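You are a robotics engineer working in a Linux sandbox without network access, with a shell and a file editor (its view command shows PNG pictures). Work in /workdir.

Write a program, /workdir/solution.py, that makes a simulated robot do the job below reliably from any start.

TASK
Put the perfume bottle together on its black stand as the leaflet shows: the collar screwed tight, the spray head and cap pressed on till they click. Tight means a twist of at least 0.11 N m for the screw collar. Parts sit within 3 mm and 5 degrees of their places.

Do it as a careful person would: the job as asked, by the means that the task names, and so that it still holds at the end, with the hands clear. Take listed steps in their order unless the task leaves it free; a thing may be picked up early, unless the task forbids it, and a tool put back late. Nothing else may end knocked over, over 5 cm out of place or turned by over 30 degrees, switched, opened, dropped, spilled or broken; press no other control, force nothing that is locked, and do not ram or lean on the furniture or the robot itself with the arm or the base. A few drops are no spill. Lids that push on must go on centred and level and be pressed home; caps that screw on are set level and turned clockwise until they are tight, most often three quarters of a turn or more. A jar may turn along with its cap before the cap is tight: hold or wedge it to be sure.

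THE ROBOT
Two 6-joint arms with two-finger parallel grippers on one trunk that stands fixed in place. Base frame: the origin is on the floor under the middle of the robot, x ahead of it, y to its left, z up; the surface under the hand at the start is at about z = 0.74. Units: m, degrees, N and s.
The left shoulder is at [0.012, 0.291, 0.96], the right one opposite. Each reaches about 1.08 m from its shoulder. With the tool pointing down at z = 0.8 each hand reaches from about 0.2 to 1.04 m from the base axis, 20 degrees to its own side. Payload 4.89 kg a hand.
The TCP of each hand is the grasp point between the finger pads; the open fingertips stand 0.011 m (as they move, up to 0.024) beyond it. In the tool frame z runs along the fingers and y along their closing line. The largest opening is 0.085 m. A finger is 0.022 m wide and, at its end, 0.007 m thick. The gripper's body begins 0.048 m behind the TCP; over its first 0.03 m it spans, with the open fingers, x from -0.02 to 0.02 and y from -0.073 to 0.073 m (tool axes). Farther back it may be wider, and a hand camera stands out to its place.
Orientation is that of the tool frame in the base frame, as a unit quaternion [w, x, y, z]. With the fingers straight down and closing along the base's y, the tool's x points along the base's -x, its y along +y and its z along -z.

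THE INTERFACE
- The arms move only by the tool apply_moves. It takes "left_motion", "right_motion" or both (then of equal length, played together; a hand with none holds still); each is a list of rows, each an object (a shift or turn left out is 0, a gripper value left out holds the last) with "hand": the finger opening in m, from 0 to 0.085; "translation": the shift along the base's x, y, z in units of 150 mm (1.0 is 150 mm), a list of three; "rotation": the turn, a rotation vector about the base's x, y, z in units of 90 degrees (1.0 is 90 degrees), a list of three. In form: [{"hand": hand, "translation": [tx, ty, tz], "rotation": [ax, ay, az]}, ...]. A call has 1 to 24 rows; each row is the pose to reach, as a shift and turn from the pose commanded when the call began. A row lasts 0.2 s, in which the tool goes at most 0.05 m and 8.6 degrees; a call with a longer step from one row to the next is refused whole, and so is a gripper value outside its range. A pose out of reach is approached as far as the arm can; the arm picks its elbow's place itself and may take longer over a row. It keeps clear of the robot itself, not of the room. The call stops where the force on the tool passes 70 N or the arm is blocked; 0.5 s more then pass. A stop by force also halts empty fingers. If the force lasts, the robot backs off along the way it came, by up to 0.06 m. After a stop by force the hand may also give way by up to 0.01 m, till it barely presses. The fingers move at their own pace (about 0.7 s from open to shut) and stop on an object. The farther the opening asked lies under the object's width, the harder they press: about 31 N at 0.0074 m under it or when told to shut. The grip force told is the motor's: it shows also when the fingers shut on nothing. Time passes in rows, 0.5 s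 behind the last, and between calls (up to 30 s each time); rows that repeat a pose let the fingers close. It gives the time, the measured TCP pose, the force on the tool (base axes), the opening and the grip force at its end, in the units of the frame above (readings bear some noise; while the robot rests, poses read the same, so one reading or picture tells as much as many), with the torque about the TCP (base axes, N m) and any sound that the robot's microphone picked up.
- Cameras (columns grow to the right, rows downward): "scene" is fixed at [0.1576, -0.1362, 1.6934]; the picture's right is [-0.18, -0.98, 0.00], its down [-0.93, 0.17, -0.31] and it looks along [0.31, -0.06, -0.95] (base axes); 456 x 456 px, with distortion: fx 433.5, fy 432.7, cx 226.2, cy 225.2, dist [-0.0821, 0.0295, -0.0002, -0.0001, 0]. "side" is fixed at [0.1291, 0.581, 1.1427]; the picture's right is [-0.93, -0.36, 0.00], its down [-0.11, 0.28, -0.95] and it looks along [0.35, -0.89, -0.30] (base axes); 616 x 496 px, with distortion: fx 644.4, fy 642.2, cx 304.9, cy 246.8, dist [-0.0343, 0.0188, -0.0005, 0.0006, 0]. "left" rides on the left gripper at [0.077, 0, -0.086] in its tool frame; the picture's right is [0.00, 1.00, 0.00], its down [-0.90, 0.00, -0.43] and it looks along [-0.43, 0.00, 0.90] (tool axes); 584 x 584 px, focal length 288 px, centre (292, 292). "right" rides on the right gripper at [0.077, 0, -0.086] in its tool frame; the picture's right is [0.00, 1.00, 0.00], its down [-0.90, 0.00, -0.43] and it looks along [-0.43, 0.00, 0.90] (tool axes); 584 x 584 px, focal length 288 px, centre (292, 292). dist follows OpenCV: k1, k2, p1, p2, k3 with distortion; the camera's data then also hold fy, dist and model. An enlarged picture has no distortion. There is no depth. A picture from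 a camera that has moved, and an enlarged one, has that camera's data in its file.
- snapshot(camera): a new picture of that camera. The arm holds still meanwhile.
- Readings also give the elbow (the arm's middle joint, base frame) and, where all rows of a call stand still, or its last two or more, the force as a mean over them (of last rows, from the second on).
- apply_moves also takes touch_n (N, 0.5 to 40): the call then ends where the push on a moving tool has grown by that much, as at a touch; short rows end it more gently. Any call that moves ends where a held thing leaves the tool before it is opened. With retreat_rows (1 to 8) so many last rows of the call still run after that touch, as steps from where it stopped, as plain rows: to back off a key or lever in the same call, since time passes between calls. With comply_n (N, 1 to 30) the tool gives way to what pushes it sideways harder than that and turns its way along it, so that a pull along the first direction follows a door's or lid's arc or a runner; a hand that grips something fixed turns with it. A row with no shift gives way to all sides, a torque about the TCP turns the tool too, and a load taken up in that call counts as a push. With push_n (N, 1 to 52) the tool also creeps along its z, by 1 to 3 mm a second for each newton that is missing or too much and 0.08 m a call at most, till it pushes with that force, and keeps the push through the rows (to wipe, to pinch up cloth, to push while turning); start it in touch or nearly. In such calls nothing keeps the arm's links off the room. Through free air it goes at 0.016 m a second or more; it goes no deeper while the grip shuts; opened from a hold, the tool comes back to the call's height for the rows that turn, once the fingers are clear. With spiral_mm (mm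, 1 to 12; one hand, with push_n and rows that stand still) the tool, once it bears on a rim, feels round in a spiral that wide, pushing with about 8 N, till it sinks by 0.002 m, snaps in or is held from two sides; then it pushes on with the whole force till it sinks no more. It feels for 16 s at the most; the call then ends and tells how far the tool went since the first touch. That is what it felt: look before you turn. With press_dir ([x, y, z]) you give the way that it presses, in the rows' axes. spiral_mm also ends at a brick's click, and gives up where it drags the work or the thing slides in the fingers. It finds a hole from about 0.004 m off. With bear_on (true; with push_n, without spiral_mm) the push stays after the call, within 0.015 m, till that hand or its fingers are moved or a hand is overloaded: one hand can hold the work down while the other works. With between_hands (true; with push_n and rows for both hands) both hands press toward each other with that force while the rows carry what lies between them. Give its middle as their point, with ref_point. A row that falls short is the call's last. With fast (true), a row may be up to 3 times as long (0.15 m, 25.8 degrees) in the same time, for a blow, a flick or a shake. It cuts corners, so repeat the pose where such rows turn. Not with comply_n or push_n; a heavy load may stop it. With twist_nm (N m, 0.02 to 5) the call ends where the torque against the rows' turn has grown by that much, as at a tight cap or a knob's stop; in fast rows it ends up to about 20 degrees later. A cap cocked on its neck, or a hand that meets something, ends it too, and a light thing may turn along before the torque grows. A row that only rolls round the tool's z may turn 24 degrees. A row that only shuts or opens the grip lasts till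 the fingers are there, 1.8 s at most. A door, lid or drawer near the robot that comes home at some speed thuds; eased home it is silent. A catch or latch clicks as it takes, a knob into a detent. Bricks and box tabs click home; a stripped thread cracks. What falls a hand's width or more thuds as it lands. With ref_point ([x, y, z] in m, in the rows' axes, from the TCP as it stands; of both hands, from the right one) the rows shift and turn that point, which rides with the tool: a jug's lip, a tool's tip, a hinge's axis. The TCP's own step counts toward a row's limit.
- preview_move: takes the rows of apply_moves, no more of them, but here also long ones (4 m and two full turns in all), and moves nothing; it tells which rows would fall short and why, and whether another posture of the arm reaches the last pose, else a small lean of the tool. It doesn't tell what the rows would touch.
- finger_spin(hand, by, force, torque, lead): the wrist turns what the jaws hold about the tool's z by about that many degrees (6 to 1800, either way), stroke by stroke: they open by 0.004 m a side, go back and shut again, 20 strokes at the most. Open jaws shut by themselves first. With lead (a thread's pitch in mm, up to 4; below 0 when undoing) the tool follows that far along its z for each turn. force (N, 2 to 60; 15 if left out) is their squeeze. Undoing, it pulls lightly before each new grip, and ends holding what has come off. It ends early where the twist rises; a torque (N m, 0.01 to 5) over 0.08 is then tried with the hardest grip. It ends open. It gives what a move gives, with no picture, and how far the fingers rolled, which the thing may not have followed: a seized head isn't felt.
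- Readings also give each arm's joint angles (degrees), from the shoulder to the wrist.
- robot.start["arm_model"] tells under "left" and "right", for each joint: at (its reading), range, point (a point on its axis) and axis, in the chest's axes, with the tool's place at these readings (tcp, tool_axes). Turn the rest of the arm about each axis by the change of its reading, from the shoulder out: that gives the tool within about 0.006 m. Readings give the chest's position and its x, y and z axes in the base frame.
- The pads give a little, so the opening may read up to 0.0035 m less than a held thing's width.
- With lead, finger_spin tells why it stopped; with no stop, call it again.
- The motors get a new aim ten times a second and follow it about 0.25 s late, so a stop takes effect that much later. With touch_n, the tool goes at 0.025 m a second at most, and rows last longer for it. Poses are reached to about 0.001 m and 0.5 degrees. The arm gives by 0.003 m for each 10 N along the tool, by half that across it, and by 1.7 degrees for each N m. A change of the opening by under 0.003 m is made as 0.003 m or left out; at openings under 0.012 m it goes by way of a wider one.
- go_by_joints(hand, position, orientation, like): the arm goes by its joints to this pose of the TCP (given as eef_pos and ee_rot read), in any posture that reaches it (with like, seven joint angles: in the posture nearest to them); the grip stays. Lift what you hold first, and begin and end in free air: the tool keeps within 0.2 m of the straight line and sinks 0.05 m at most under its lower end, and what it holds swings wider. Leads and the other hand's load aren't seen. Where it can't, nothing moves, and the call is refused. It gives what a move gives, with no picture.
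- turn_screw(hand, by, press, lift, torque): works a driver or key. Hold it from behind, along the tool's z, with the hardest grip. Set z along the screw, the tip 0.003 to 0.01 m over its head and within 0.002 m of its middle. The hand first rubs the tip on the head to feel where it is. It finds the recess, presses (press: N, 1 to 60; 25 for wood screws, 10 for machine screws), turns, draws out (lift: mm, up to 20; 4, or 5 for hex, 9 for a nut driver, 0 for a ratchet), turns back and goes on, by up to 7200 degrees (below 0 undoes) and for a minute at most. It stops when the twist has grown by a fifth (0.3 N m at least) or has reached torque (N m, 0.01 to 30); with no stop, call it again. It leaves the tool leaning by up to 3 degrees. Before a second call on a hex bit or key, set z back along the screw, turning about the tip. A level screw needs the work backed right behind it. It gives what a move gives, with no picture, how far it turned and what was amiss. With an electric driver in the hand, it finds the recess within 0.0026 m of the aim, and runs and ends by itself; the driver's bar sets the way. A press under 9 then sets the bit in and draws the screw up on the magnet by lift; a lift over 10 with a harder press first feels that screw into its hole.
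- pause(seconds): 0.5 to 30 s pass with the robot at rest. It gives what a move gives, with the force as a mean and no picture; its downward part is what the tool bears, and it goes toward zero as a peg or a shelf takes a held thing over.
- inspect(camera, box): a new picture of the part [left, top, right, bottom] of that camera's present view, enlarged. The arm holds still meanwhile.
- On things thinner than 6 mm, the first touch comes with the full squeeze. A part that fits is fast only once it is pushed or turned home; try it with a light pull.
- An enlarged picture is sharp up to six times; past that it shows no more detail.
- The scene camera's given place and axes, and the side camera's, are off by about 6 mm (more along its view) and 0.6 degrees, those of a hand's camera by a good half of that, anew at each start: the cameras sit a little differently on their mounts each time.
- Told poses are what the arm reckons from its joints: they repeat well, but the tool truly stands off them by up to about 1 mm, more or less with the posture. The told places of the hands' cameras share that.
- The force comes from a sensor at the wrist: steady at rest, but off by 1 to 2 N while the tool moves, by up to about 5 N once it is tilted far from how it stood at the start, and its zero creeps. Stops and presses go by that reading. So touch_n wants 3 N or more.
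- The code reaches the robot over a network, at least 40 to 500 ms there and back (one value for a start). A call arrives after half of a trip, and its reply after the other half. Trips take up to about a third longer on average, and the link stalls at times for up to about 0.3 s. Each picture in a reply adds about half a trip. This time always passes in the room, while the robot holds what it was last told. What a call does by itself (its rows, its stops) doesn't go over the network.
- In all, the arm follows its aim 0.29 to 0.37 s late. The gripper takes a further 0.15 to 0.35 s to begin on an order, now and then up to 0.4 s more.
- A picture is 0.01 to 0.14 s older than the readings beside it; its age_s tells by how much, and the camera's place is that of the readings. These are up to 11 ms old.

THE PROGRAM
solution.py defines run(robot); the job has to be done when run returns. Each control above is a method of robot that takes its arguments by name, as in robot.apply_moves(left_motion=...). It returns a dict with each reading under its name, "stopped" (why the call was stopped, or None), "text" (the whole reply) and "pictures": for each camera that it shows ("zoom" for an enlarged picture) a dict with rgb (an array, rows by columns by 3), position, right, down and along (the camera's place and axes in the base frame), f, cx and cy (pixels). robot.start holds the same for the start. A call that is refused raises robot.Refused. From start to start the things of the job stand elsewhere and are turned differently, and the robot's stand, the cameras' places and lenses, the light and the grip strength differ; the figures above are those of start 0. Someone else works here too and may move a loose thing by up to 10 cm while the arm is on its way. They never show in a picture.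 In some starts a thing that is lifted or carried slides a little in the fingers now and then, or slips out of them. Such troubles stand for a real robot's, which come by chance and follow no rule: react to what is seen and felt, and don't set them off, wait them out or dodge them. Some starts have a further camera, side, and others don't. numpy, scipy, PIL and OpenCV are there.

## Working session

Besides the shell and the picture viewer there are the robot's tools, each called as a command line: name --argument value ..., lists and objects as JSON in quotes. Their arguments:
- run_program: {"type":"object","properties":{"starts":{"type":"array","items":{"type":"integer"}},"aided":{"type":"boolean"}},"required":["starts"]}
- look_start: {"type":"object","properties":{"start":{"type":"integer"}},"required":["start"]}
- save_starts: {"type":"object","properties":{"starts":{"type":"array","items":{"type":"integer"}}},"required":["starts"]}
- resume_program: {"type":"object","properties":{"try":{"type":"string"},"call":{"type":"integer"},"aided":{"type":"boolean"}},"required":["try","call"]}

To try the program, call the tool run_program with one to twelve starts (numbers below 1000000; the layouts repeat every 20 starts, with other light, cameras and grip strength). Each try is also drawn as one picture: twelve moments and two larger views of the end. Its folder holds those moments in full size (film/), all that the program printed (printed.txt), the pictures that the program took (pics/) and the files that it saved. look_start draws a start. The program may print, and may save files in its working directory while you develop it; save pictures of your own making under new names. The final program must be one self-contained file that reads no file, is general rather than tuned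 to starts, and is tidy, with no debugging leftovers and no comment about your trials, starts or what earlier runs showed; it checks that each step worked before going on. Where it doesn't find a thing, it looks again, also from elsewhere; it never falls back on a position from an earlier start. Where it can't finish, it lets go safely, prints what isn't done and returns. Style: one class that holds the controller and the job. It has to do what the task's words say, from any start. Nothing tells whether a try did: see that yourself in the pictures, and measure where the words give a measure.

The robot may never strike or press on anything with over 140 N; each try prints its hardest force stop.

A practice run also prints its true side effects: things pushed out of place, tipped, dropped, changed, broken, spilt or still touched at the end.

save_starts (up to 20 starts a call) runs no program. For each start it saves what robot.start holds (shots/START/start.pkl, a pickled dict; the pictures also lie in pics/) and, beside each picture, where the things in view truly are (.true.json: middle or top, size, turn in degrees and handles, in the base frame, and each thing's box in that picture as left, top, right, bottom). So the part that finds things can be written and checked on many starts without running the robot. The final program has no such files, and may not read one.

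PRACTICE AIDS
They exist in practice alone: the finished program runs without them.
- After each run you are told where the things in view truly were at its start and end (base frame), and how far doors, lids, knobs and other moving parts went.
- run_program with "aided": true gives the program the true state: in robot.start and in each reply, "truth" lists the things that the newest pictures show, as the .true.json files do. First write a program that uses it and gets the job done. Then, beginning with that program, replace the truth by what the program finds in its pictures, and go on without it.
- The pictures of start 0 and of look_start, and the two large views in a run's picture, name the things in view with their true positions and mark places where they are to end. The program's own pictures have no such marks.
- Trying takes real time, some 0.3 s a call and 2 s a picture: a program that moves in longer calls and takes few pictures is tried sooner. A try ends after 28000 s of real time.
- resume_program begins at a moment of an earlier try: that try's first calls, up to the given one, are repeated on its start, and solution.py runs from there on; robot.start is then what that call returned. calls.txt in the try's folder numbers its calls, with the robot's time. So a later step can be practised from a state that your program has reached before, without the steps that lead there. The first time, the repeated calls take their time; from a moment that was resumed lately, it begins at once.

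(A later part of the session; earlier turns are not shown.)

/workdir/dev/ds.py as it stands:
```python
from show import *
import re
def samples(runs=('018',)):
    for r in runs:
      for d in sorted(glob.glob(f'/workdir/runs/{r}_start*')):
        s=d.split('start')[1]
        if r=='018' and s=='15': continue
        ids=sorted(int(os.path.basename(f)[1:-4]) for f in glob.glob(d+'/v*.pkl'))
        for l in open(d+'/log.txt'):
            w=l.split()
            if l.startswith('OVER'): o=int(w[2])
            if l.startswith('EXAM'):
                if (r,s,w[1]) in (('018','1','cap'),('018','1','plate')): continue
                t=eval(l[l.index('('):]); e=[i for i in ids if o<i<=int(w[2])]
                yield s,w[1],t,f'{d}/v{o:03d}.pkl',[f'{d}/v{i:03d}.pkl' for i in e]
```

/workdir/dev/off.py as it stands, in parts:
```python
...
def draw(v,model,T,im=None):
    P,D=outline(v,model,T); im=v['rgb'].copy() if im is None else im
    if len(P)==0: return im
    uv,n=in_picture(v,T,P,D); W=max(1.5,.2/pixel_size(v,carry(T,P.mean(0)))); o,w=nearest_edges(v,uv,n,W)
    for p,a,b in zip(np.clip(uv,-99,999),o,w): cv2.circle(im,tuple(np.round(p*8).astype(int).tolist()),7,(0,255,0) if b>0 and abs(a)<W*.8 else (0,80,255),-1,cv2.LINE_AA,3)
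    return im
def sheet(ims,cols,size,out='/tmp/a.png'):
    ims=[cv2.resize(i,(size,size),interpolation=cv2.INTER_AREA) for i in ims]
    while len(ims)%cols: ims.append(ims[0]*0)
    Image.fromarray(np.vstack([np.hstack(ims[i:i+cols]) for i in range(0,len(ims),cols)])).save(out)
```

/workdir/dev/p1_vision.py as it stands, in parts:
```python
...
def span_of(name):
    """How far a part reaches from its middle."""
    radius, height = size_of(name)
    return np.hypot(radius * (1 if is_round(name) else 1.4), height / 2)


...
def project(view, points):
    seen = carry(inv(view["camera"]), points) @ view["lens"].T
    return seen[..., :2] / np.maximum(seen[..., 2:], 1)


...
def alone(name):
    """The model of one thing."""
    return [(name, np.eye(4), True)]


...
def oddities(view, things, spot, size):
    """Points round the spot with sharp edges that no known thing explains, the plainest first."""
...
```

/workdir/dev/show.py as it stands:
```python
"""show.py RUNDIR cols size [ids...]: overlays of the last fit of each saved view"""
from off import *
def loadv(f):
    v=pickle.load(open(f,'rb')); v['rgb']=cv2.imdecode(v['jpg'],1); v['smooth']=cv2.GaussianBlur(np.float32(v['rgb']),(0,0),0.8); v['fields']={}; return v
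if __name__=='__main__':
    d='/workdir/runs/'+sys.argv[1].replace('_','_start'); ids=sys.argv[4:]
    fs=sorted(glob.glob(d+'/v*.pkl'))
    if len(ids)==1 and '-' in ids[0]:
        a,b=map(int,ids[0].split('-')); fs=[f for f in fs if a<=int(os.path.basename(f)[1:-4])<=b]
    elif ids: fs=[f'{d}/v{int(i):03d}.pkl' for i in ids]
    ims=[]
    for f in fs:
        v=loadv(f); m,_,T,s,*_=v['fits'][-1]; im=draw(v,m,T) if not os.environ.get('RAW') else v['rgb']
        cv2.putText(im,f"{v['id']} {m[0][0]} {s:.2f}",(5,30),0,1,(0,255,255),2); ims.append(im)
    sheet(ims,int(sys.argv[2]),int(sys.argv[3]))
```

run_program --starts '[3,12,16,17,18,19]' --aided true

```text
start 3: the program ran to its end; ended at 1149 s after 406 calls; force stops 0; side effects: none; picture: runs/019_start3/film.png
truly, at the start (base frame, m): perfume stand middle [0.501, -0.076, 0.75], turned -96.0 degrees; glass flask middle [0.421, 0.177, 0.788], turned -88.0 degrees; lacquer sleeve middle [0.499, 0.179, 0.774], turned -88.0 degrees; square shoulder plate middle [0.526, -0.238, 0.756], turned -83.0 degrees; neck seal middle [0.423, 0.082, 0.752], turned -88.0 degrees; pump with its dip tube middle [0.501, 0.084, 0.801], turned -88.0 degrees; neck band middle [0.439, -0.351, 0.747], turned 2.0 degrees; screw collar middle [0.443, -0.236, 0.754], turned -83.0 degrees; spray head middle [0.45, -0.291, 0.75], turned -83.0 degrees; round perfume cap middle [0.537, -0.323, 0.764], turned -83.0 degrees; perfume leaflet middle [0.695, -0.004, 0.873], turned -90.0 degrees; bottle tray middle [0.46, 0.133, 0.787], turned -88.0 degrees; trim tray middle [0.491, -0.281, 0.747], turned -83.0 degrees
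truly, at the end (base frame, m): perfume stand middle [0.502, -0.076, 0.75], turned -97.0 degrees; glass flask middle [0.502, -0.076, 0.792], turned -97.0 degrees; lacquer sleeve middle [0.502, -0.076, 0.79], turned -97.0 degrees; square shoulder plate middle [0.502, -0.076, 0.822], turned -97.0 degrees; neck seal middle [0.502, -0.076, 0.836], turned -99.0 degrees; pump with its dip tube middle [0.503, -0.076, 0.809], turned -104.0 degrees; neck band middle [0.503, -0.076, 0.831], turned -159.0 degrees; screw collar middle [0.502, -0.076, 0.837], turned -101.0 degrees; spray head middle [0.503, -0.076, 0.859], turned -97.0 degrees; round perfume cap middle [0.502, -0.076, 0.855], turned -96.0 degrees; trim tray middle [0.491, -0.281, 0.747], turned -83.0 degrees; bottle tray middle [0.46, 0.133, 0.787], turned -88.0 degrees; blue lead middle [0.61, -0.677, 0.742]; blue plug middle [0.713, -0.636, 0.745], turned -86.0 degrees
calls 406 built 9

start 12: the program ran to its end; ended at 555 s after 285 calls; force stops 0; side effects: none; picture: runs/019_start12/film.png
truly, at the start (base frame, m): perfume stand middle [0.484, 0.005, 0.75], turned -115.0 degrees; glass flask middle [0.397, 0.275, 0.788], turned -90.0 degrees; lacquer sleeve middle [0.475, 0.275, 0.774], turned -90.0 degrees; square shoulder plate middle [0.47, -0.157, 0.756], turned -103.0 degrees; neck seal middle [0.398, 0.18, 0.752], turned -90.0 degrees; pump with its dip tube middle [0.476, 0.18, 0.801], turned -90.0 degrees; neck band middle [0.387, -0.242, 0.747], turned -33.0 degrees; screw collar middle [0.392, -0.127, 0.754], turned -103.0 degrees; spray head middle [0.38, -0.181, 0.75], turned -103.0 degrees; round perfume cap middle [0.451, -0.241, 0.764], turned -103.0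 degrees; purple pyjama top middle [0.818, -0.382, 0.784], its own corners (two of the hem, then the upper outer ends) [[0.912, -0.373, 0.743], [0.808, -0.401, 0.742], [0.898, -0.253, 0.752], [0.887, -0.441, 0.741]], the middle of its top edge [0.708, -0.35, 0.744], 12% lying open; perfume leaflet middle [0.662, 0.028, 0.873], turned -90.0 degrees; trim tray middle [0.423, -0.185, 0.747], turned -103.0 degrees; bottle tray middle [0.436, 0.23, 0.787], turned -90.0 degrees; lit mirror middle [0.766, -0.571, 0.845], turned -90.0 degrees; blue plug middle [0.641, -0.566, 0.745], turned -90.0 degrees
truly, at the end (base frame, m): perfume stand middle [0.484, 0.005, 0.75], turned -116.0 degrees; glass flask middle [0.485, 0.005, 0.792], turned -116.0 degrees; lacquer sleeve middle [0.484, 0.005, 0.79], turned -116.0 degrees; square shoulder plate middle [0.484, 0.005, 0.822], turned -115.0 degrees; neck seal middle [0.485, 0.005, 0.836], turned -122.0 degrees; pump with its dip tube middle [0.485, 0.005, 0.809], turned -93.0 degrees; neck band middle [0.485, 0.005, 0.831], turned -126.0 degrees; screw collar middle [0.485, 0.005, 0.837], turned -121.0 degrees; spray head middle [0.485, 0.005, 0.86], turned -116.0 degrees; round perfume cap middle [0.485, 0.005, 0.855], turned -116.0 degrees; trim tray middle [0.423, -0.185, 0.747], turned -103.0 degrees; bottle tray middle [0.436, 0.23, 0.787], turned -90.0 degrees; blue lead middle [0.536, -0.6, 0.742]; blue plug middle [0.641, -0.566, 0.745], turned -90.0 degrees; blue plug middle [0.64, -0.634, 0.744], turned -90.0 degrees
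calls 285 built 9

start 16: the program ran to its end; ended at 553 s after 287 calls; force stops 0; side effects: none; picture: runs/019_start16/film.png
truly, at the start (base frame, m): perfume stand middle [0.482, 0.047, 0.75], turned -78.0 degrees; glass flask middle [0.468, 0.283, 0.788], turned -83.0 degrees; lacquer sleeve middle [0.546, 0.291, 0.774], turned -83.0 degrees; square shoulder plate middle [0.561, -0.147, 0.756], turned -93.0 degrees; neck seal middle [0.479, 0.188, 0.752], turned -83.0 degrees; pump with its dip tube middle [0.557, 0.197, 0.801], turned -83.0 degrees; neck band middle [0.477, -0.236, 0.747], turned -93.0 degrees; screw collar middle [0.479, -0.131, 0.754], turned -93.0 degrees; spray head middle [0.477, -0.186, 0.75], turned -93.0 degrees; round perfume cap middle [0.557, -0.233, 0.764], turned -93.0 degrees; trim tray middle [0.519, -0.183, 0.747], turned -93.0 degrees; bottle tray middle [0.511, 0.242, 0.787], turned -83.0 degrees; perfume leaflet middle [0.733, 0.061, 0.873], turned -90.0 degrees
truly, at the end (base frame, m): perfume stand middle [0.483, 0.048, 0.75], turned -80.0 degrees; glass flask middle [0.483, 0.048, 0.792], turned -81.0 degrees; lacquer sleeve middle [0.483, 0.048, 0.79], turned -81.0 degrees; square shoulder plate middle [0.483, 0.048, 0.822], turned -81.0 degrees; neck seal middle [0.484, 0.048, 0.836], turned -85.0 degrees; pump with its dip tube middle [0.484, 0.048, 0.809], turned -51.0 degrees; neck band middle [0.483, 0.048, 0.831], turned 9.0 degrees; screw collar middle [0.483, 0.048, 0.837], turned -88.0 degrees; spray head middle [0.484, 0.048, 0.859], turned -81.0 degrees; round perfume cap middle [0.483, 0.048, 0.855], turned -81.0 degrees; bottle tray middle [0.511, 0.242, 0.787],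 turned -83.0 degrees; trim tray middle [0.519, -0.183, 0.747], turned -93.0 degrees; blue lead middle [0.628, -0.585, 0.742]; blue plug middle [0.732, -0.547, 0.745], turned -88.0 degrees; blue plug middle [0.733, -0.615, 0.744], turned -88.0 degrees
calls 287 built 9

start 17: the program ran to its end; ended at 546 s after 287 calls; force stops 0; side effects: none; picture: runs/019_start17/film.png
truly, at the start (base frame, m): perfume stand middle [0.611, 0.013, 0.75], turned -72.0 degrees; glass flask middle [0.531, 0.301, 0.788], turned -88.0 degrees; lacquer sleeve middle [0.609, 0.304, 0.774], turned -88.0 degrees; square shoulder plate middle [0.653, -0.119, 0.756], turned -91.0 degrees; neck seal middle [0.535, 0.206, 0.752], turned -88.0 degrees; pump with its dip tube middle [0.612, 0.209, 0.801], turned -88.0 degrees; neck band middle [0.594, -0.304, 0.743], turned -146.0 degrees; screw collar middle [0.571, -0.106, 0.754], turned -91.0 degrees; spray head middle [0.57, -0.161, 0.75], turned -91.0 degrees; round perfume cap middle [0.651, -0.205, 0.764], turned -91.0 degrees; bottle tray middle [0.571, 0.257, 0.787], turned -88.0 degrees; perfume leaflet middle [0.811, 0.112, 0.873], turned -88.0 degrees; trim tray middle [0.612, -0.156, 0.747], turned -91.0 degrees; blue lead middle [0.745, -0.567, 0.742]; blue plug middle [0.847, -0.524, 0.745], turned -85.0 degrees; purple pyjama top middle [1.009, -0.327, 0.784], its own corners (two of the hem, then the upper outer ends) [[1.102, -0.311, 0.743], [1.0, -0.346, 0.742], [1.078, -0.192, 0.752], [1.082, -0.381, 0.741]], the middle of its top edge [0.896, -0.304, 0.744], 12% lying open
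truly, at the end (base frame, m): perfume stand middle [0.611, 0.014, 0.75], turned -76.0 degrees; glass flask middle [0.612, 0.014, 0.792], turned -76.0 degrees; lacquer sleeve middle [0.612, 0.014, 0.79], turned -77.0 degrees; square shoulder plate middle [0.612, 0.014, 0.822], turned -78.0 degrees; neck seal middle [0.612, 0.014, 0.836], turned -90.0 degrees; pump with its dip tube middle [0.612, 0.015, 0.809], turned -95.0 degrees; neck band middle [0.612, 0.015, 0.831], turned -123.0 degrees; screw collar middle [0.612, 0.014, 0.837], turned -81.0 degrees; spray head middle [0.612, 0.015, 0.859], turned -78.0 degrees; round perfume cap middle [0.612, 0.014, 0.855], turned -81.0 degrees; bottle tray middle [0.571, 0.257, 0.787], turned -88.0 degrees; trim tray middle [0.612, -0.156, 0.747], turned -91.0 degrees; blue lead middle [0.745, -0.567, 0.742]; blue plug middle [0.847, -0.524, 0.745], turned -85.0 degrees; blue plug middle [0.851, -0.592, 0.744], turned -85.0 degrees
calls 287 built 9

start 18: the program ran to its end; ended at 965 s after 394 calls; force stops 0; side effects: none; picture: runs/019_start18/film.png
truly, at the start (base frame, m): perfume stand middle [0.407, 0.065, 0.75], turned -70.0 degrees; glass flask middle [0.401, 0.279, 0.788], turned -91.0 degrees; lacquer sleeve middle [0.479, 0.278, 0.774], turned -91.0 degrees; square shoulder plate middle [0.463, -0.143, 0.756], turned -86.0 degrees; neck seal middle [0.4, 0.184, 0.752], turned -91.0 degrees; pump with its dip tube middle [0.478, 0.183, 0.801], turned -91.0 degrees; neck band middle [0.417, -0.345, 0.743], turned -109.0 degrees; screw collar middle [0.38, -0.138, 0.754], turned -86.0 degrees; spray head middle [0.384, -0.192, 0.75], turned -86.0 degrees; round perfume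 cap middle [0.469, -0.229, 0.764], turned -86.0 degrees; bottle tray middle [0.439, 0.233, 0.787], turned -91.0 degrees; purple pyjama top middle [0.814, -0.365, 0.784], its own corners (two of the hem, then the upper outer ends) [[0.908, -0.356, 0.743], [0.804, -0.384, 0.742], [0.894, -0.236, 0.752], [0.883, -0.424, 0.741]], the middle of its top edge [0.704, -0.334, 0.744], 12% lying open; perfume leaflet middle [0.65, 0.03, 0.873], turned -90.0 degrees; trim tray middle [0.426, -0.184, 0.747], turned -86.0 degrees; lit mirror middle [0.762, -0.555, 0.845], turned -90.0 degrees; blue plug middle [0.638, -0.55, 0.745], turned -90.0 degrees
truly, at the end (base frame, m): perfume stand middle [0.408, 0.065, 0.75], turned -69.0 degrees; glass flask middle [0.408, 0.065, 0.792], turned -70.0 degrees; lacquer sleeve middle [0.408, 0.065, 0.79], turned -70.0 degrees; square shoulder plate middle [0.408, 0.065, 0.822], turned -159.0 degrees; neck seal middle [0.408, 0.065, 0.836], turned -74.0 degrees; pump with its dip tube middle [0.408, 0.066, 0.809], turned -80.0 degrees; neck band middle [0.408, 0.066, 0.831], turned -92.0 degrees; screw collar middle [0.408, 0.065, 0.837], turned -85.0 degrees; spray head middle [0.408, 0.066, 0.859], turned -70.0 degrees; round perfume cap middle [0.408, 0.065, 0.855], turned -68.0 degrees; blue lead middle [0.533, -0.585, 0.742]; trim tray middle [0.426, -0.184, 0.747], turned -86.0 degrees; bottle tray middle [0.439, 0.233, 0.787], turned -91.0 degrees; blue plug middle [0.638, -0.55, 0.745], turned -90.0 degrees; blue plug middle [0.637, -0.618, 0.744], turned -90.0 degrees; lit mirror middle [0.762, -0.555, 0.845], turned -90.0 degrees
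calls 394 built 9

start 19: the program ran to its end; ended at 545 s after 291 calls; force stops 0; side effects: none; picture: runs/019_start19/film.png
truly, at the start (base frame, m): perfume stand middle [0.721, 0.026, 0.75], turned -121.0 degrees; glass flask middle [0.685, 0.304, 0.788], turned -102.0 degrees; lacquer sleeve middle [0.761, 0.288, 0.774], turned -102.0 degrees; square shoulder plate middle [0.717, -0.097, 0.756], turned -87.0 degrees; neck seal middle [0.665, 0.211, 0.752], turned -102.0 degrees; pump with its dip tube middle [0.741, 0.195, 0.801], turned -102.0 degrees; neck band middle [0.629, -0.281, 0.743], turned -177.0 degrees; screw collar middle [0.634, -0.089, 0.754], turned -87.0 degrees; spray head middle [0.637, -0.144, 0.75], turned -87.0 degrees; round perfume cap middle [0.721, -0.182, 0.764], turned -87.0 degrees; bottle tray middle [0.712, 0.252, 0.787], turned -102.0 degrees; trim tray middle [0.679, -0.136, 0.747], turned -87.0 degrees; perfume leaflet middle [0.933, 0.074, 0.873], turned -96.0 degrees
truly, at the end (base frame, m): perfume stand middle [0.721, 0.026, 0.75], turned -121.0 degrees; glass flask middle [0.722, 0.026, 0.792], turned -121.0 degrees; lacquer sleeve middle [0.722, 0.026, 0.79], turned -121.0 degrees; square shoulder plate middle [0.722, 0.026, 0.822], turned -120.0 degrees; neck seal middle [0.722, 0.026, 0.836], turned -125.0 degrees; pump with its dip tube middle [0.722, 0.026, 0.809], turned -127.0 degrees; neck band middle [0.722, 0.026, 0.831], turned 150.0 degrees; screw collar middle [0.722, 0.026, 0.837], turned -124.0 degrees; spray head middle [0.722, 0.026, 0.859], turned -120.0 degrees; round perfume cap middle [0.722, 0.026, 0.855], turned -120.0 degrees; blue lead middle [0.776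, -0.563, 0.742]; bottle tray middle [0.712, 0.252, 0.787], turned -102.0 degrees; trim tray middle [0.679, -0.136, 0.747], turned -87.0 degrees; blue plug middle [0.883, -0.534, 0.745], turned -93.0 degrees; lit mirror middle [1.007, -0.545, 0.845], turned -93.0 degrees
calls 291 built 9
```

```bash
cd /workdir/dev; ./sm 019; grep -h "SCENE ERROR" ../runs/019_*/log.txt; for s in 3 12 16 17 18 19; do grep -o "leaflet([^)]*)" ../runs/019_start$s/log.txt | head -1; done; ls -d ../runs/019_*
```

```text
019_start3 406 cal0.69 cal0.66 slid:flask(x0.0 z-2.9 r-0.1)#43 [#84 stopped in row 5 (right hand): the held thing left the tool; the commanded pose is now the] slid:plate(x5.9 z-11.1 r-1.2)#86 gap:plate10.6#88 NOCHECK:plate#98 ex0.34/98 ex0.22/82 ex0.28/98 ex0.22/60 ex0.29/98 ex0.22/82 ex0.24/101 ex0.59/3 (true 0) slid:plate(x-6.7 z10.8 r1.3)#183 slid:plate(x0.2 z-6.5 r-0.8)#188 tq[0.13, 0.17, 0.18] rearr:band#314 ex0.68/1 (true 0) head35 cap25
019_start12 285 cal0.74 cal0.73 slid:sleeve(x0.1 z-2.9 r-0.1)#64 gap:pump-1.1#133 tq[0.12, 0.17, 0.2] slid:band(x0.1 z-2.5 r-0.1)#217 gap:head-3.0#241 head15 cap15
019_start16 287 cal0.7 cal0.69 gap:pump-1.2#134 tq[0.12, 0.21, 0.22] head35 cap15
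019_start17 287 cal0.68 cal0.7 tq[0.16, 0.17, 0.18] gap:band18.0#218 gap:head-1.5#241 head25 cap25
019_start18 394 cal0.7 cal0.66 THUD#84 [#84 stopped in row 5 (right hand): the held thing left the tool; the commanded pose is now the] NOCHECK:plate#99 ex0.18/6 ex0.25/121 ex0.28/88 ex0.27/86 ex0.62/14 (true 12) rearr:plate#172 ex0.67/0 (true 0) gap:collar2.6#261 tq[0.16, 0.2, 0.23] gap:head-1.4#349 head25 cap15
019_start19 291 cal0.76 cal0.7 gap:collar7.2#155 tq[0.14, 0.18, 0.18] gap:head-2.2#245 head25 cap25
SCENE ERROR [-9.3 8.1 0. ] [639.25 25.87 132. ] [-89.9 91.8 -53. ]
SCENE ERROR [-8.9 -4. 0. ] [712.73 62.4 132. ] [-90.3 91.3 -52.7]
SCENE ERROR [-7.6 -10. 0. ] [789.61 111.86 132. ] [-91.8 89.2 -51.5]
SCENE ERROR [16.6 0.6 0. ] [612.33 28.66 132. ] [-92.3 88.5 -51.1]
SCENE ERROR [6.9 -2.8 0. ] [909.3 75.25 132. ] [-86.2 96.8 -55.9]
SCENE ERROR [6.9 5.9 -0. ] [673.05 -1.43 132. ] [-90.9 90.5 -52.3]
leaflet(695,-4,0,265,-90,0)
leaflet(662,28,0,265,-90,0)
leaflet(733,61,0,265,-90,0)
leaflet(811,112,0,265,-88,0)
leaflet(650,30,0,265,-90,0)
leaflet(933,74,0,265,-96,0)
../runs/019_start12
../runs/019_start16
../runs/019_start17
../runs/019_start18
../runs/019_start19
../runs/019_start3
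```

```bash
cd /workdir/dev; ./lg 019_3 77 99 230; echo; ./lg 019_18 78 86 230; echo; ./lg 019_16 78 86 200
```

```text
#77 inspect right 
 match plate 1 0.63 [525.39 -237.64 11. ] [-0. 0. 7.3]
 match plate 1 0.64 [524.68 -237.39 11. ] [0. 0. 7.7]
 match plate 1 0.38 [529.98 -236.44 4. ] [-0. -0. 7.3]
 match plate 1 0.57 [529.9 -236.53 4. ] [0. -0. 7.3]
>> find plate [525.39 -237.64 11. ] [-0. 0. 7.3] true (526, -238, 11, 22, -83, 0)
#78 ap r n3 t171.7 [525.1 -237.9 51.7] [-0.1 0. 7.5] F [0.0, 0.4, 1.1] Mz 0.02 o 60.2 0  
#79 ap r n1 t173.5 [525.2 -237.9 33.5] [-0.1 0. 7.5] F [0.5, 0.1, 1.6] Mz 0.02 o 60.2 0 touch_n=5 
#80 ap r n1 t174.9 [525.1 -237.9 33.4] [-0.1 0. 7. ] F [0.2, 0.0, 1.0] Mz 0.02 o 53.1 0  
#81 ap r n1 t177.3 [525.1 -237.9 33.5] [-0.1 0. 7. ] F [0.3, 0.1, 1.4] Mz 0.02 o 49.6 30  
>> take plate True 
#82 inspect right 
 match plate 1 0.73 [525.04 -237.95 11.59] [-0.2 0.8 7.3]
 fit plate 1 0.73 [525.04 -237.94 11.57] [-0.2 0.8 7.3]
>> measure_load right True plate [-0.06 0.01 -21.93] [-0. 0.8 0.3]
#83 ap r n2 t179.5 [525. -237.8 43. ] [-0.1 0. 7. ] F [0.5, -0.1, -0.2] Mz -0.01 o 49.6 30  
TRUE plate(526,-238,20,31,-83,0)
>> pick plate True 
#84 ap r n5 t181.3 [524.9 -238.5 153.7] [-0.1 -0.5 7. ] F [0.1, 0.1, 0.4] Mz -0.02 o 32.6 1  stopped in row 5 (right hand): the held thing left the tool; the commanded pose is now the measured one
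TRUE plate(517,-233,11,22,-70,0)
#85 inspect right 
 match stand 3 0.41 [500.77 -77.85 0. ] [0. -0. -7.8]
#86 inspect right 
 match plate 1 0.21 [525.03 -238.67 132.13] [-0. -1.2 7.2]
 fit plate 1 0.29 [525.89 -238.52 131.78] [-0. -2.8 7.3]
 match plate 1 0.37 [531.87 -245.27 120.77] [-0.1 -0.8 7.4]
>> measure_load right True plate [5.83 -7.49 -33. ] [0. -0.4 0.4]
 fit flask 3 0.58 [500.76 -77.82 8.3 ] [0. -0. -6.6]
#87 ap r n6 t186.1 [496. -69.6 138.3] [-0.1 0.5 -6.8] F [0.9, 0.0, 1.1] Mz 0.0 o 0.0 24  
#88 ap r n17 t189.6 [496.5 -69.3 120.1] [-0.1 0.5 -6.8] F [0.4, -0.1, 1.6] Mz 0.03 o 0.0 24 touch_n=6 stopped in row 13 (right hand): TOUCH
GAP plate 10.6 [0.4 0.4]
>> put plate None 
#89 ap r n1 t191.3 [496.6 -68.6 121.5] [-0. 0.3 -6.8] F [0.6, 1.2, 3.8] Mz 0.01 o 9.6 0  
TRUE flask(501,-79,8,99,-96,3) sleeve(502,-78,20,82,-96,3)
#90 ap r n3 t192.9 [496.5 -68.7 156. ] [-0. 0.3 -6.8] F [0.7, -0.1, 0.3] Mz 0.0 o 9.9 0  
TRUE flask(502,-76,8,97,-96,0) sleeve(502,-76,20,80,-96,0)
#91 ap r n3 t195.3 [471. -73.4 127.8] [0.2 0.1 -7.8] F [0.7, 0.2, 1.1] Mz 0.03 o 85.1 0  
#92 inspect right 
 match stand 3 0.61 [500.65 -76.49 0. ] [-0. -0. -6.1]
 match stand 4 0.55 [500.67 -76.46 0. ] [-0. -0. -4.6]
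 match plate 4 0.25 [500.98 -76.35 78.6 ] [0.3 0.1 -5.7]
#93 ap r n3 t198.6 [471. -73.3 155.5] [0.2 0.1 -7.8] F [0.5, 0.3, 0.4] Mz -0.01 o 85.1 0  
#94 ap r n3 t200.2 [490.4 -75.6 127.4] [0.2 0.1 -6.3] F [-0.5, 0.4, 1.4] Mz 0.01 o 85.1 0  
#95 inspect right 
 match stand 3 0.59 [500.63 -76.59 0. ] [-0. -0. -6.]
 match stand 4 0.52 [500.68 -76.55 0. ] [-0. -0. -5.3]
 match plate 4 0.28 [500.56 -76.25 82.44] [0. 0.2 -6. ]
#96 ap r n3 t203.5 [490.5 -75.7 156.3] [0.2 0.1 -6.3] F [0.6, 0.8, -0.3] Mz -0.01 o 85.1 0  
#97 ap r n3 t205.2 [456. -71.4 127.3] [0.1 0.1 -5.7] F [0.2, -0.4, 2.1] Mz 0.01 o 85.1 0  
#98 inspect right 
 match stand 3 0.58 [500.8 -76.26 0. ] [-0. -0. -6.]
 match stand 4 0.52 [500.79 -76.27 0. ] [-0. -0. -6.6]
 match plate 4 0.27 [500.44 -76.52 80.64] [-0. -0.7 -5.8]
>> check plate None true (517, -233, 11, 22, -70, 0)
#99 ap r n4 t208.6 [455.9 -71.6 219.8] [0.1 0.1 -5.7] F [0.8, 0.6, 0.6] Mz 0.0 o 85.1 0  

#78 ap r n3 t151.9 [462.5 -143.5 51.7] [0. 0. 4.6] F [-0.5, -0.4, 0.1] Mz 0.01 o 59.2 0  
#79 ap r n1 t153.5 [462.4 -143.1 32.8] [0. 0. 4.6] F [0.0, -0.6, -0.1] Mz 0.01 o 59.2 0 touch_n=5 
#80 ap r n1 t154.9 [462.4 -143.1 32.9] [0. 0. 4.6] F [-0.3, -0.6, 0.0] Mz 0.02 o 52.0 0  
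#81 ap r n1 t156.9 [462.4 -143.1 33. ] [0. 0. 4.6] F [-0.4, -0.8, -0.1] Mz 0.02 o 49.6 40  
TRUE plate(463,-143,11,22,-85,0)
>> take plate True 
#82 inspect right 
 match plate 1 0.74 [462. -143.32 10.92] [-0.1 0.8 4.4]
 fit plate 1 0.74 [461.99 -143.32 10.93] [-0.1 0.9 4.4]
>> measure_load right True plate [-0.42 -0.18 -22.07] [-0. 0.9 -0.2]
#83 ap r n3 t158.9 [462.4 -143.5 43. ] [0. 0. 4.6] F [-0.2, -0.7, -1.6] Mz -0.02 o 49.6 41  
TRUE plate(462,-143,21,32,-85,0)
>> pick plate True 
#84 ap r n5 t160.7 [462.1 -143.5 154.5] [-0. -0.2 4.6] F [-0.7, -0.5, -0.4] Mz 0.0 o 38.8 0  heard: thud | stopped in row 5 (right hand): the held thing left the tool; the commanded pose is now the measured one
TRUE plate(447,-135,4,25,-108,11)
#85 inspect right 
TRUE plate(447,-135,4,25,-108,12)
 match stand 3 0.14 [407.54 64.21 0. ] [-0. -0. 20.5]
#86 ap r n5 t163.3 [461.6 -143.3 264. ] [-0. -0.2 4.6] F [-0.9, -0.5, -0.9] Mz -0.04 o 0.0 32  

#78 ap r n3 t146.1 [560.2 -147. 52. ] [0. 0. -2.3] F [-0.1, -0.1, 0.3] Mz 0.0 o 59.2 0  
#79 ap r n1 t147.6 [560.5 -146.7 33.2] [-0. 0.1 -2.3] F [0.0, 0.1, 0.0] Mz 0.0 o 59.2 0 touch_n=5 
#80 ap r n1 t149.0 [560.5 -146.7 33.3] [0. 0. -2.7] F [-0.2, 0.5, -0.2] Mz 0.0 o 51.9 0  
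#81 ap r n1 t151.0 [560.5 -146.8 33.4] [0. 0. -2.7] F [0.0, -0.1, -0.1] Mz 0.0 o 49.5 43  
TRUE plate(560,-147,11,22,-93,0)
>> take plate True 
#82 inspect right 
 match plate 1 0.7 [560.62 -146.72 11.06] [0. 0.7 -2.6]
 fit plate 1 0.72 [560.64 -146.73 11.05] [-0. 1. -2.5]
>> measure_load right True plate [0.14 0.08 -22.35] [-0.1 1. 0.2]
#83 ap r n2 t152.5 [560.8 -146.8 42.9] [0. 0. -2.7] F [-0.1, 0.2, -0.4] Mz -0.01 o 49.5 44  
TRUE plate(561,-147,21,32,-93,0)
>> pick plate True 
#84 ap r n5 t154.4 [560.6 -147.1 154.7] [0. 0. -2.7] F [0.5, 0.1, -0.7] Mz -0.02 o 49.5 43  
TRUE plate(561,-147,132,143,-93,0)
#85 ap r n7 t156.6 [513.4 53.8 138.2] [0.1 -0.8 11.9] F [-0.4, 0.6, -0.1] Mz 0.01 o 49.5 44  
TRUE plate(514,54,115,127,-78,1)
#86 inspect right 
 match stand 3 0.67 [483.09 47.39 0. ] [-0. -0. 12.4]
```

```bash
cd /workdir/dev; for r in 013 014 015 016 019; do ./sm $r 2>/dev/null | grep -oE "^0[0-9]+_start[0-9]+|slid:[a-z]+\([^)]*\)#[0-9]+|left the tool|THUD#[0-9]+" | tr '\n' ' ' | sed 's/ 0\([0-9][0-9]_start\)/\n0\1/g'; echo; done; RAW=1 python show.py 019_16 2 500 77 82
```

```text
014_start0
014_start1 slid:flask(x-0.5 z-11.7 r0.1)#34
014_start2
014_start4 slid:flask(x0.1 z-5.1 r0.0)#34 slid:flask(x-0.6 z-5.0 r0.4)#43 slid:sleeve(x-0.2 z-4.4 r0.1)#72 
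015_start0 slid:head(x-0.4 z0.3 r2.4)#255
015_start3
015_start5
015_start6
015_start7 slid:plate(x0.2 z-3.6 r-0.7)#82
015_start8
015_start9
015_start10 slid:flask(x-0.0 z-1.9 r0.2)#38
015_start11
015_start12 THUD#86 left the tool slid:plate(x0.8 z-4.8 r-0.9)#115 
016_start3 slid:flask(x0.1 z-1.8 r-0.1)#38
016_start12 slid:flask(x-0.1 z-2.1 r0.2)#38
016_start13
016_start14 
019_start3 slid:flask(x0.0 z-2.9 r-0.1)#43 left the tool slid:plate(x5.9 z-11.1 r-1.2)#86 slid:plate(x-6.7 z10.8 r1.3)#183 slid:plate(x0.2 z-6.5 r-0.8)#188
019_start12 slid:sleeve(x0.1 z-2.9 r-0.1)#64 slid:band(x0.1 z-2.5 r-0.1)#217
019_start16
019_start17
019_start18 THUD#84 left the tool
019_start19 
```

View /tmp/a.png

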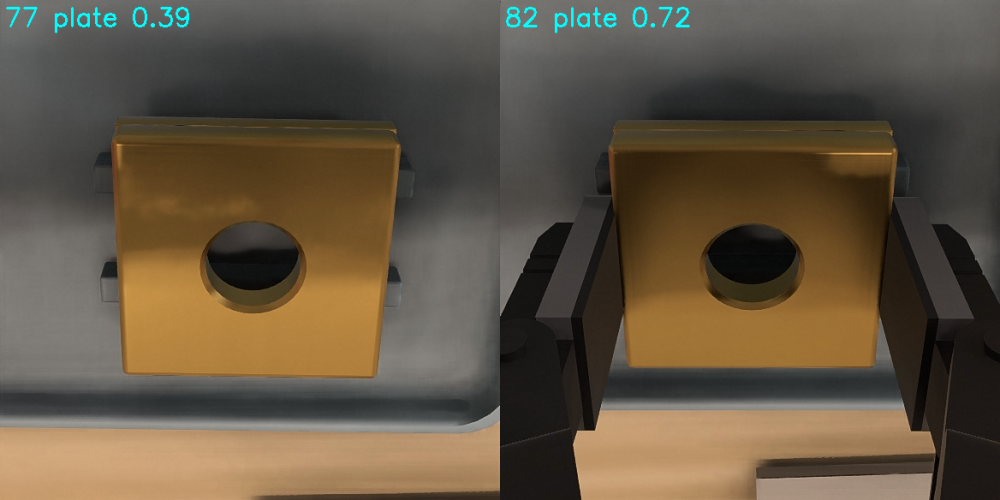

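```bash
cd /workdir/dev; ./lg 019_3 99 182 150 | grep -E "inspect|>>"; ./lg 019_18 99 172 150 | grep -E ">>|REGRIP"; RAW=1 python show.py 019_3 4 380 100-121
```

```text
#101 inspect right 
#103 inspect right 
#106 inspect right 
#109 inspect right 
>> examine plate 0.34 mid[587.2 -142.1 35.6] tilt 98 
#112 inspect right 
#115 inspect right 
#118 inspect right 
>> examine plate 0.22 mid[470. -87.1 36.5] tilt 82 
#121 inspect right 
#124 inspect right 
#127 inspect right 
>> examine plate 0.28 mid[587.6 -85.8 34.4] tilt 98 
#130 inspect right 
#132 inspect right 
#135 inspect right 
#138 inspect right 
>> examine plate 0.22 mid[495.2 -200.6 30.4] tilt 60 
#141 inspect right 
#144 inspect right 
#147 inspect right 
>> examine plate 0.29 mid[592.5 -144.1 27.9] tilt 98 
#150 inspect right 
#153 inspect right 
#156 inspect right 
>> examine plate 0.22 mid[470.5 -84.5 33.4] tilt 82 
#159 inspect right 
#161 inspect right 
#164 inspect right 
#167 inspect right 
>> examine plate 0.24 mid[469.4 -63.1 34.1] tilt 101 
#170 inspect right 
#172 inspect right 
#175 inspect right 
#178 inspect right 
>> examine plate 0.59 mid[516.6 -232.7 17. ] tilt 3 
>> trace plate [516.43 -232.88 11.54] [-2.5 0.9 -69.9] true (517, -233, 11, 22, -70, 0)
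>> take plate True 
>> check plate None true (447, -135, 4, 25, -108, 12)
>> examine plate 0.18 mid[379.7 165.5 20. ] tilt 6 
>> examine plate 0.25 mid[441.9 -107.6 29.7] tilt 121 
>> examine plate 0.28 mid[429.8 -93.1 36.7] tilt 88 
>> examine plate 0.27 mid[362.2 -97.9 32.8] tilt 86 
>> examine plate 0.62 mid[446.2 -135.2 14.4] tilt 14 
>> trace plate [447.51 -135.61 9.05] [-11.9 -8.9 71.7] true (447, -135, 4, 25, -108, 12)
REGRIP plate 7.8 [440.99 -133.56 29.39] [0.3 1.1 -17.9] [7.23 0. -20.2 ] [-11.8 -11.8 89.4]
>> take plate True 
>> set_down  None 
>> rearrange plate None Traceback (most recent call last):
  File "/workdir/dev/show.py", line 13, in <module>
    v=loadv(f); m,_,T,s,*_=v['fits'][-1]; im=draw(v,m,T) if not os.environ.get('RAW') else v['rgb']
                           ~~~~~~~~~^^^^
IndexError: list index out of range
```

View /tmp/a.png

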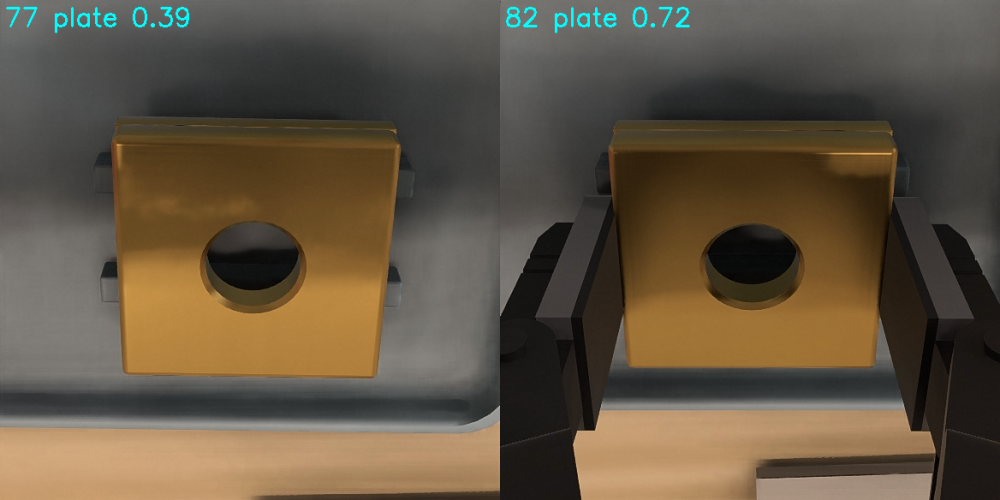

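```bash
cd /workdir/dev; cat show.py off.py t17.py
```

```text
"""show.py RUNDIR cols size [ids...]: overlays of the last fit of each saved view"""
from off import *
def loadv(f):
    v=pickle.load(open(f,'rb')); v['rgb']=cv2.imdecode(v['jpg'],1); v['smooth']=cv2.GaussianBlur(np.float32(v['rgb']),(0,0),0.8); v['fields']={}; return v
if __name__=='__main__':
    d='/workdir/runs/'+sys.argv[1].replace('_','_start'); ids=sys.argv[4:]
    fs=sorted(glob.glob(d+'/v*.pkl'))
    if len(ids)==1 and '-' in ids[0]:
        a,b=map(int,ids[0].split('-')); fs=[f for f in fs if a<=int(os.path.basename(f)[1:-4])<=b]
    elif ids: fs=[f'{d}/v{int(i):03d}.pkl' for i in ids]
    ims=[]
    for f in fs:
        v=loadv(f); m,_,T,s,*_=v['fits'][-1]; im=draw(v,m,T) if not os.environ.get('RAW') else v['rgb']
        cv2.putText(im,f"{v['id']} {m[0][0]} {s:.2f}",(5,30),0,1,(0,255,255),2); ims.append(im)
    sheet(ims,int(sys.argv[2]),int(sys.argv[3]))
import sys,os,pickle,json,glob,time
sys.path.insert(0,'/workdir/dev')
from p1_vision import *
from PIL import Image
NAMES={'perfume stand':'stand','glass flask':'flask','lacquer sleeve':'sleeve','square shoulder plate':'plate','neck seal':'seal','pump with its dip tube':'pump','neck band':'band','screw collar':'collar','spray head':'head','round perfume cap':'cap','bottle tray':'tray_l','trim tray':'tray_r','perfume leaflet':'leaflet'}
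def truth(i):
    T={}
    for f in glob.glob(f'/workdir/shots/{i}/pics/*.true.json'):
        for x in json.load(open(f))['things']:
            if x['name'] in NAMES: T[NAMES[x['name']]]=level(np.r_[x['centre'][:2],x['foot_top_z'][0]]*1000,x['yaw'])
    return T
def load(f):
    d=pickle.load(open(f+'.pkl','rb')) if os.path.exists(f+'.pkl') else json.load(open(f+'.json')); d['rgb']=np.array(Image.open(f+'.png').convert('RGB')); v=make_view(d); v['raw']=d; return v
def draw(v,model,T,im=None):
    P,D=outline(v,model,T); im=v['rgb'].copy() if im is None else im
    if len(P)==0: return im
    uv,n=in_picture(v,T,P,D); W=max(1.5,.2/pixel_size(v,carry(T,P.mean(0)))); o,w=nearest_edges(v,uv,n,W)
    for p,a,b in zip(np.clip(uv,-99,999),o,w): cv2.circle(im,tuple(np.round(p*8).astype(int).tolist()),7,(0,255,0) if b>0 and abs(a)<W*.8 else (0,80,255),-1,cv2.LINE_AA,3)
    return im
def sheet(ims,cols,size,out='/tmp/a.png'):
    ims=[cv2.resize(i,(size,size),interpolation=cv2.INTER_AREA) for i in ims]
    while len(ims)%cols: ims.append(ims[0]*0)
    Image.fromarray(np.vstack([np.hstack(ims[i:i+cols]) for i in range(0,len(ims),cols)])).save(out)
from ds import *
ims=[]
for s,name,t,o,e in samples():
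    v=loadv(o); spot=v['asked'][0][0]; t0=time.time(); F=oddities(v,v['things'],spot,span_of(name))
    d=[round(norm(p[:2]-t[:2])) for p in F]
    print(s,name,t[-1],'dist from spot',round(abs(spot[:2]-t[:2]).max()),d[:7],round(time.time()-t0,1))
    im=v['rgb'].copy()
    for k,p in enumerate(F[:5]): cv2.putText(im,str(k),tuple(project(v,p).astype(int).tolist()),0,1,(0,255,0),2)
    cv2.putText(im,f'{s} {name}',(5,30),0,1,(0,255,255),2); ims.append(im)
sheet(ims[:20],5,300)
```

```bash
cd /workdir/dev; sed -i "s/m,_,T,s,\*_=v\['fits'\]\[-1\]; im=draw(v,m,T) if not os.environ.get('RAW') else v\['rgb'\]/m,_,T,s,*_=(v['fits'] or [([['-']],0,0,0)])[-1]; im=draw(v,m,T) if v['fits'] and not os.environ.get('RAW') else v['rgb']/" show.py
cat > odd.py <<'EOF'
"""odd.py RUN id... : oddities of overviews"""
from show import *
ims=[]
for a in sys.argv[1:]:
    if '_' in a: d='/workdir/runs/'+a.replace('_','_start'); continue
    v=loadv(f'{d}/v{int(a):03d}.pkl'); name=v['part']; spot=v['asked'][0][0]; F=oddities(v,v['things'],spot,span_of(name))
    im=v['rgb'].copy()
    for n,p in v['things']: draw(v,alone(n),p,im)
    for k,p in enumerate(F[:5]): cv2.putText(im,str(k),tuple(project(v,p).astype(int).tolist()),0,1,(255,0,255),2)
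    cv2.putText(im,f'{a} {name}',(5,30),0,1,(0,255,255),2); ims.append(im)
sheet(ims,min(3,len(ims)),480)
EOF
python odd.py 019_3 101 130 170 019_18 $(./lg 019_18 99 150 | grep inspect | head -1 | grep -oE "[0-9]+"); ./lg 019_18 99 150 | grep -E "inspect|>>" | tr '\n' ' '
```

```text
#99 inspect right  >> check plate None true (447, -135, 4, 25, -108, 12) #102 inspect right  #106 inspect left  #109 inspect left  #112 inspect left  >> examine plate 0.18 mid[379.7 165.5 20. ] tilt 6  #115 inspect left  #119 inspect right  #122 inspect right  #125 inspect right  >> examine plate 0.25 mid[441.9 -107.6 29.7] tilt 121  #128 inspect right  #130 inspect right  #133 inspect right  #136 inspect right  >> examine plate 0.28 mid[429.8 -93.1 36.7] tilt 88  #139 inspect right  #142 inspect right  #145 inspect right  >> examine plate 0.27 mid[362.2 -97.9 32.8] tilt 86  #149 inspect left  
```

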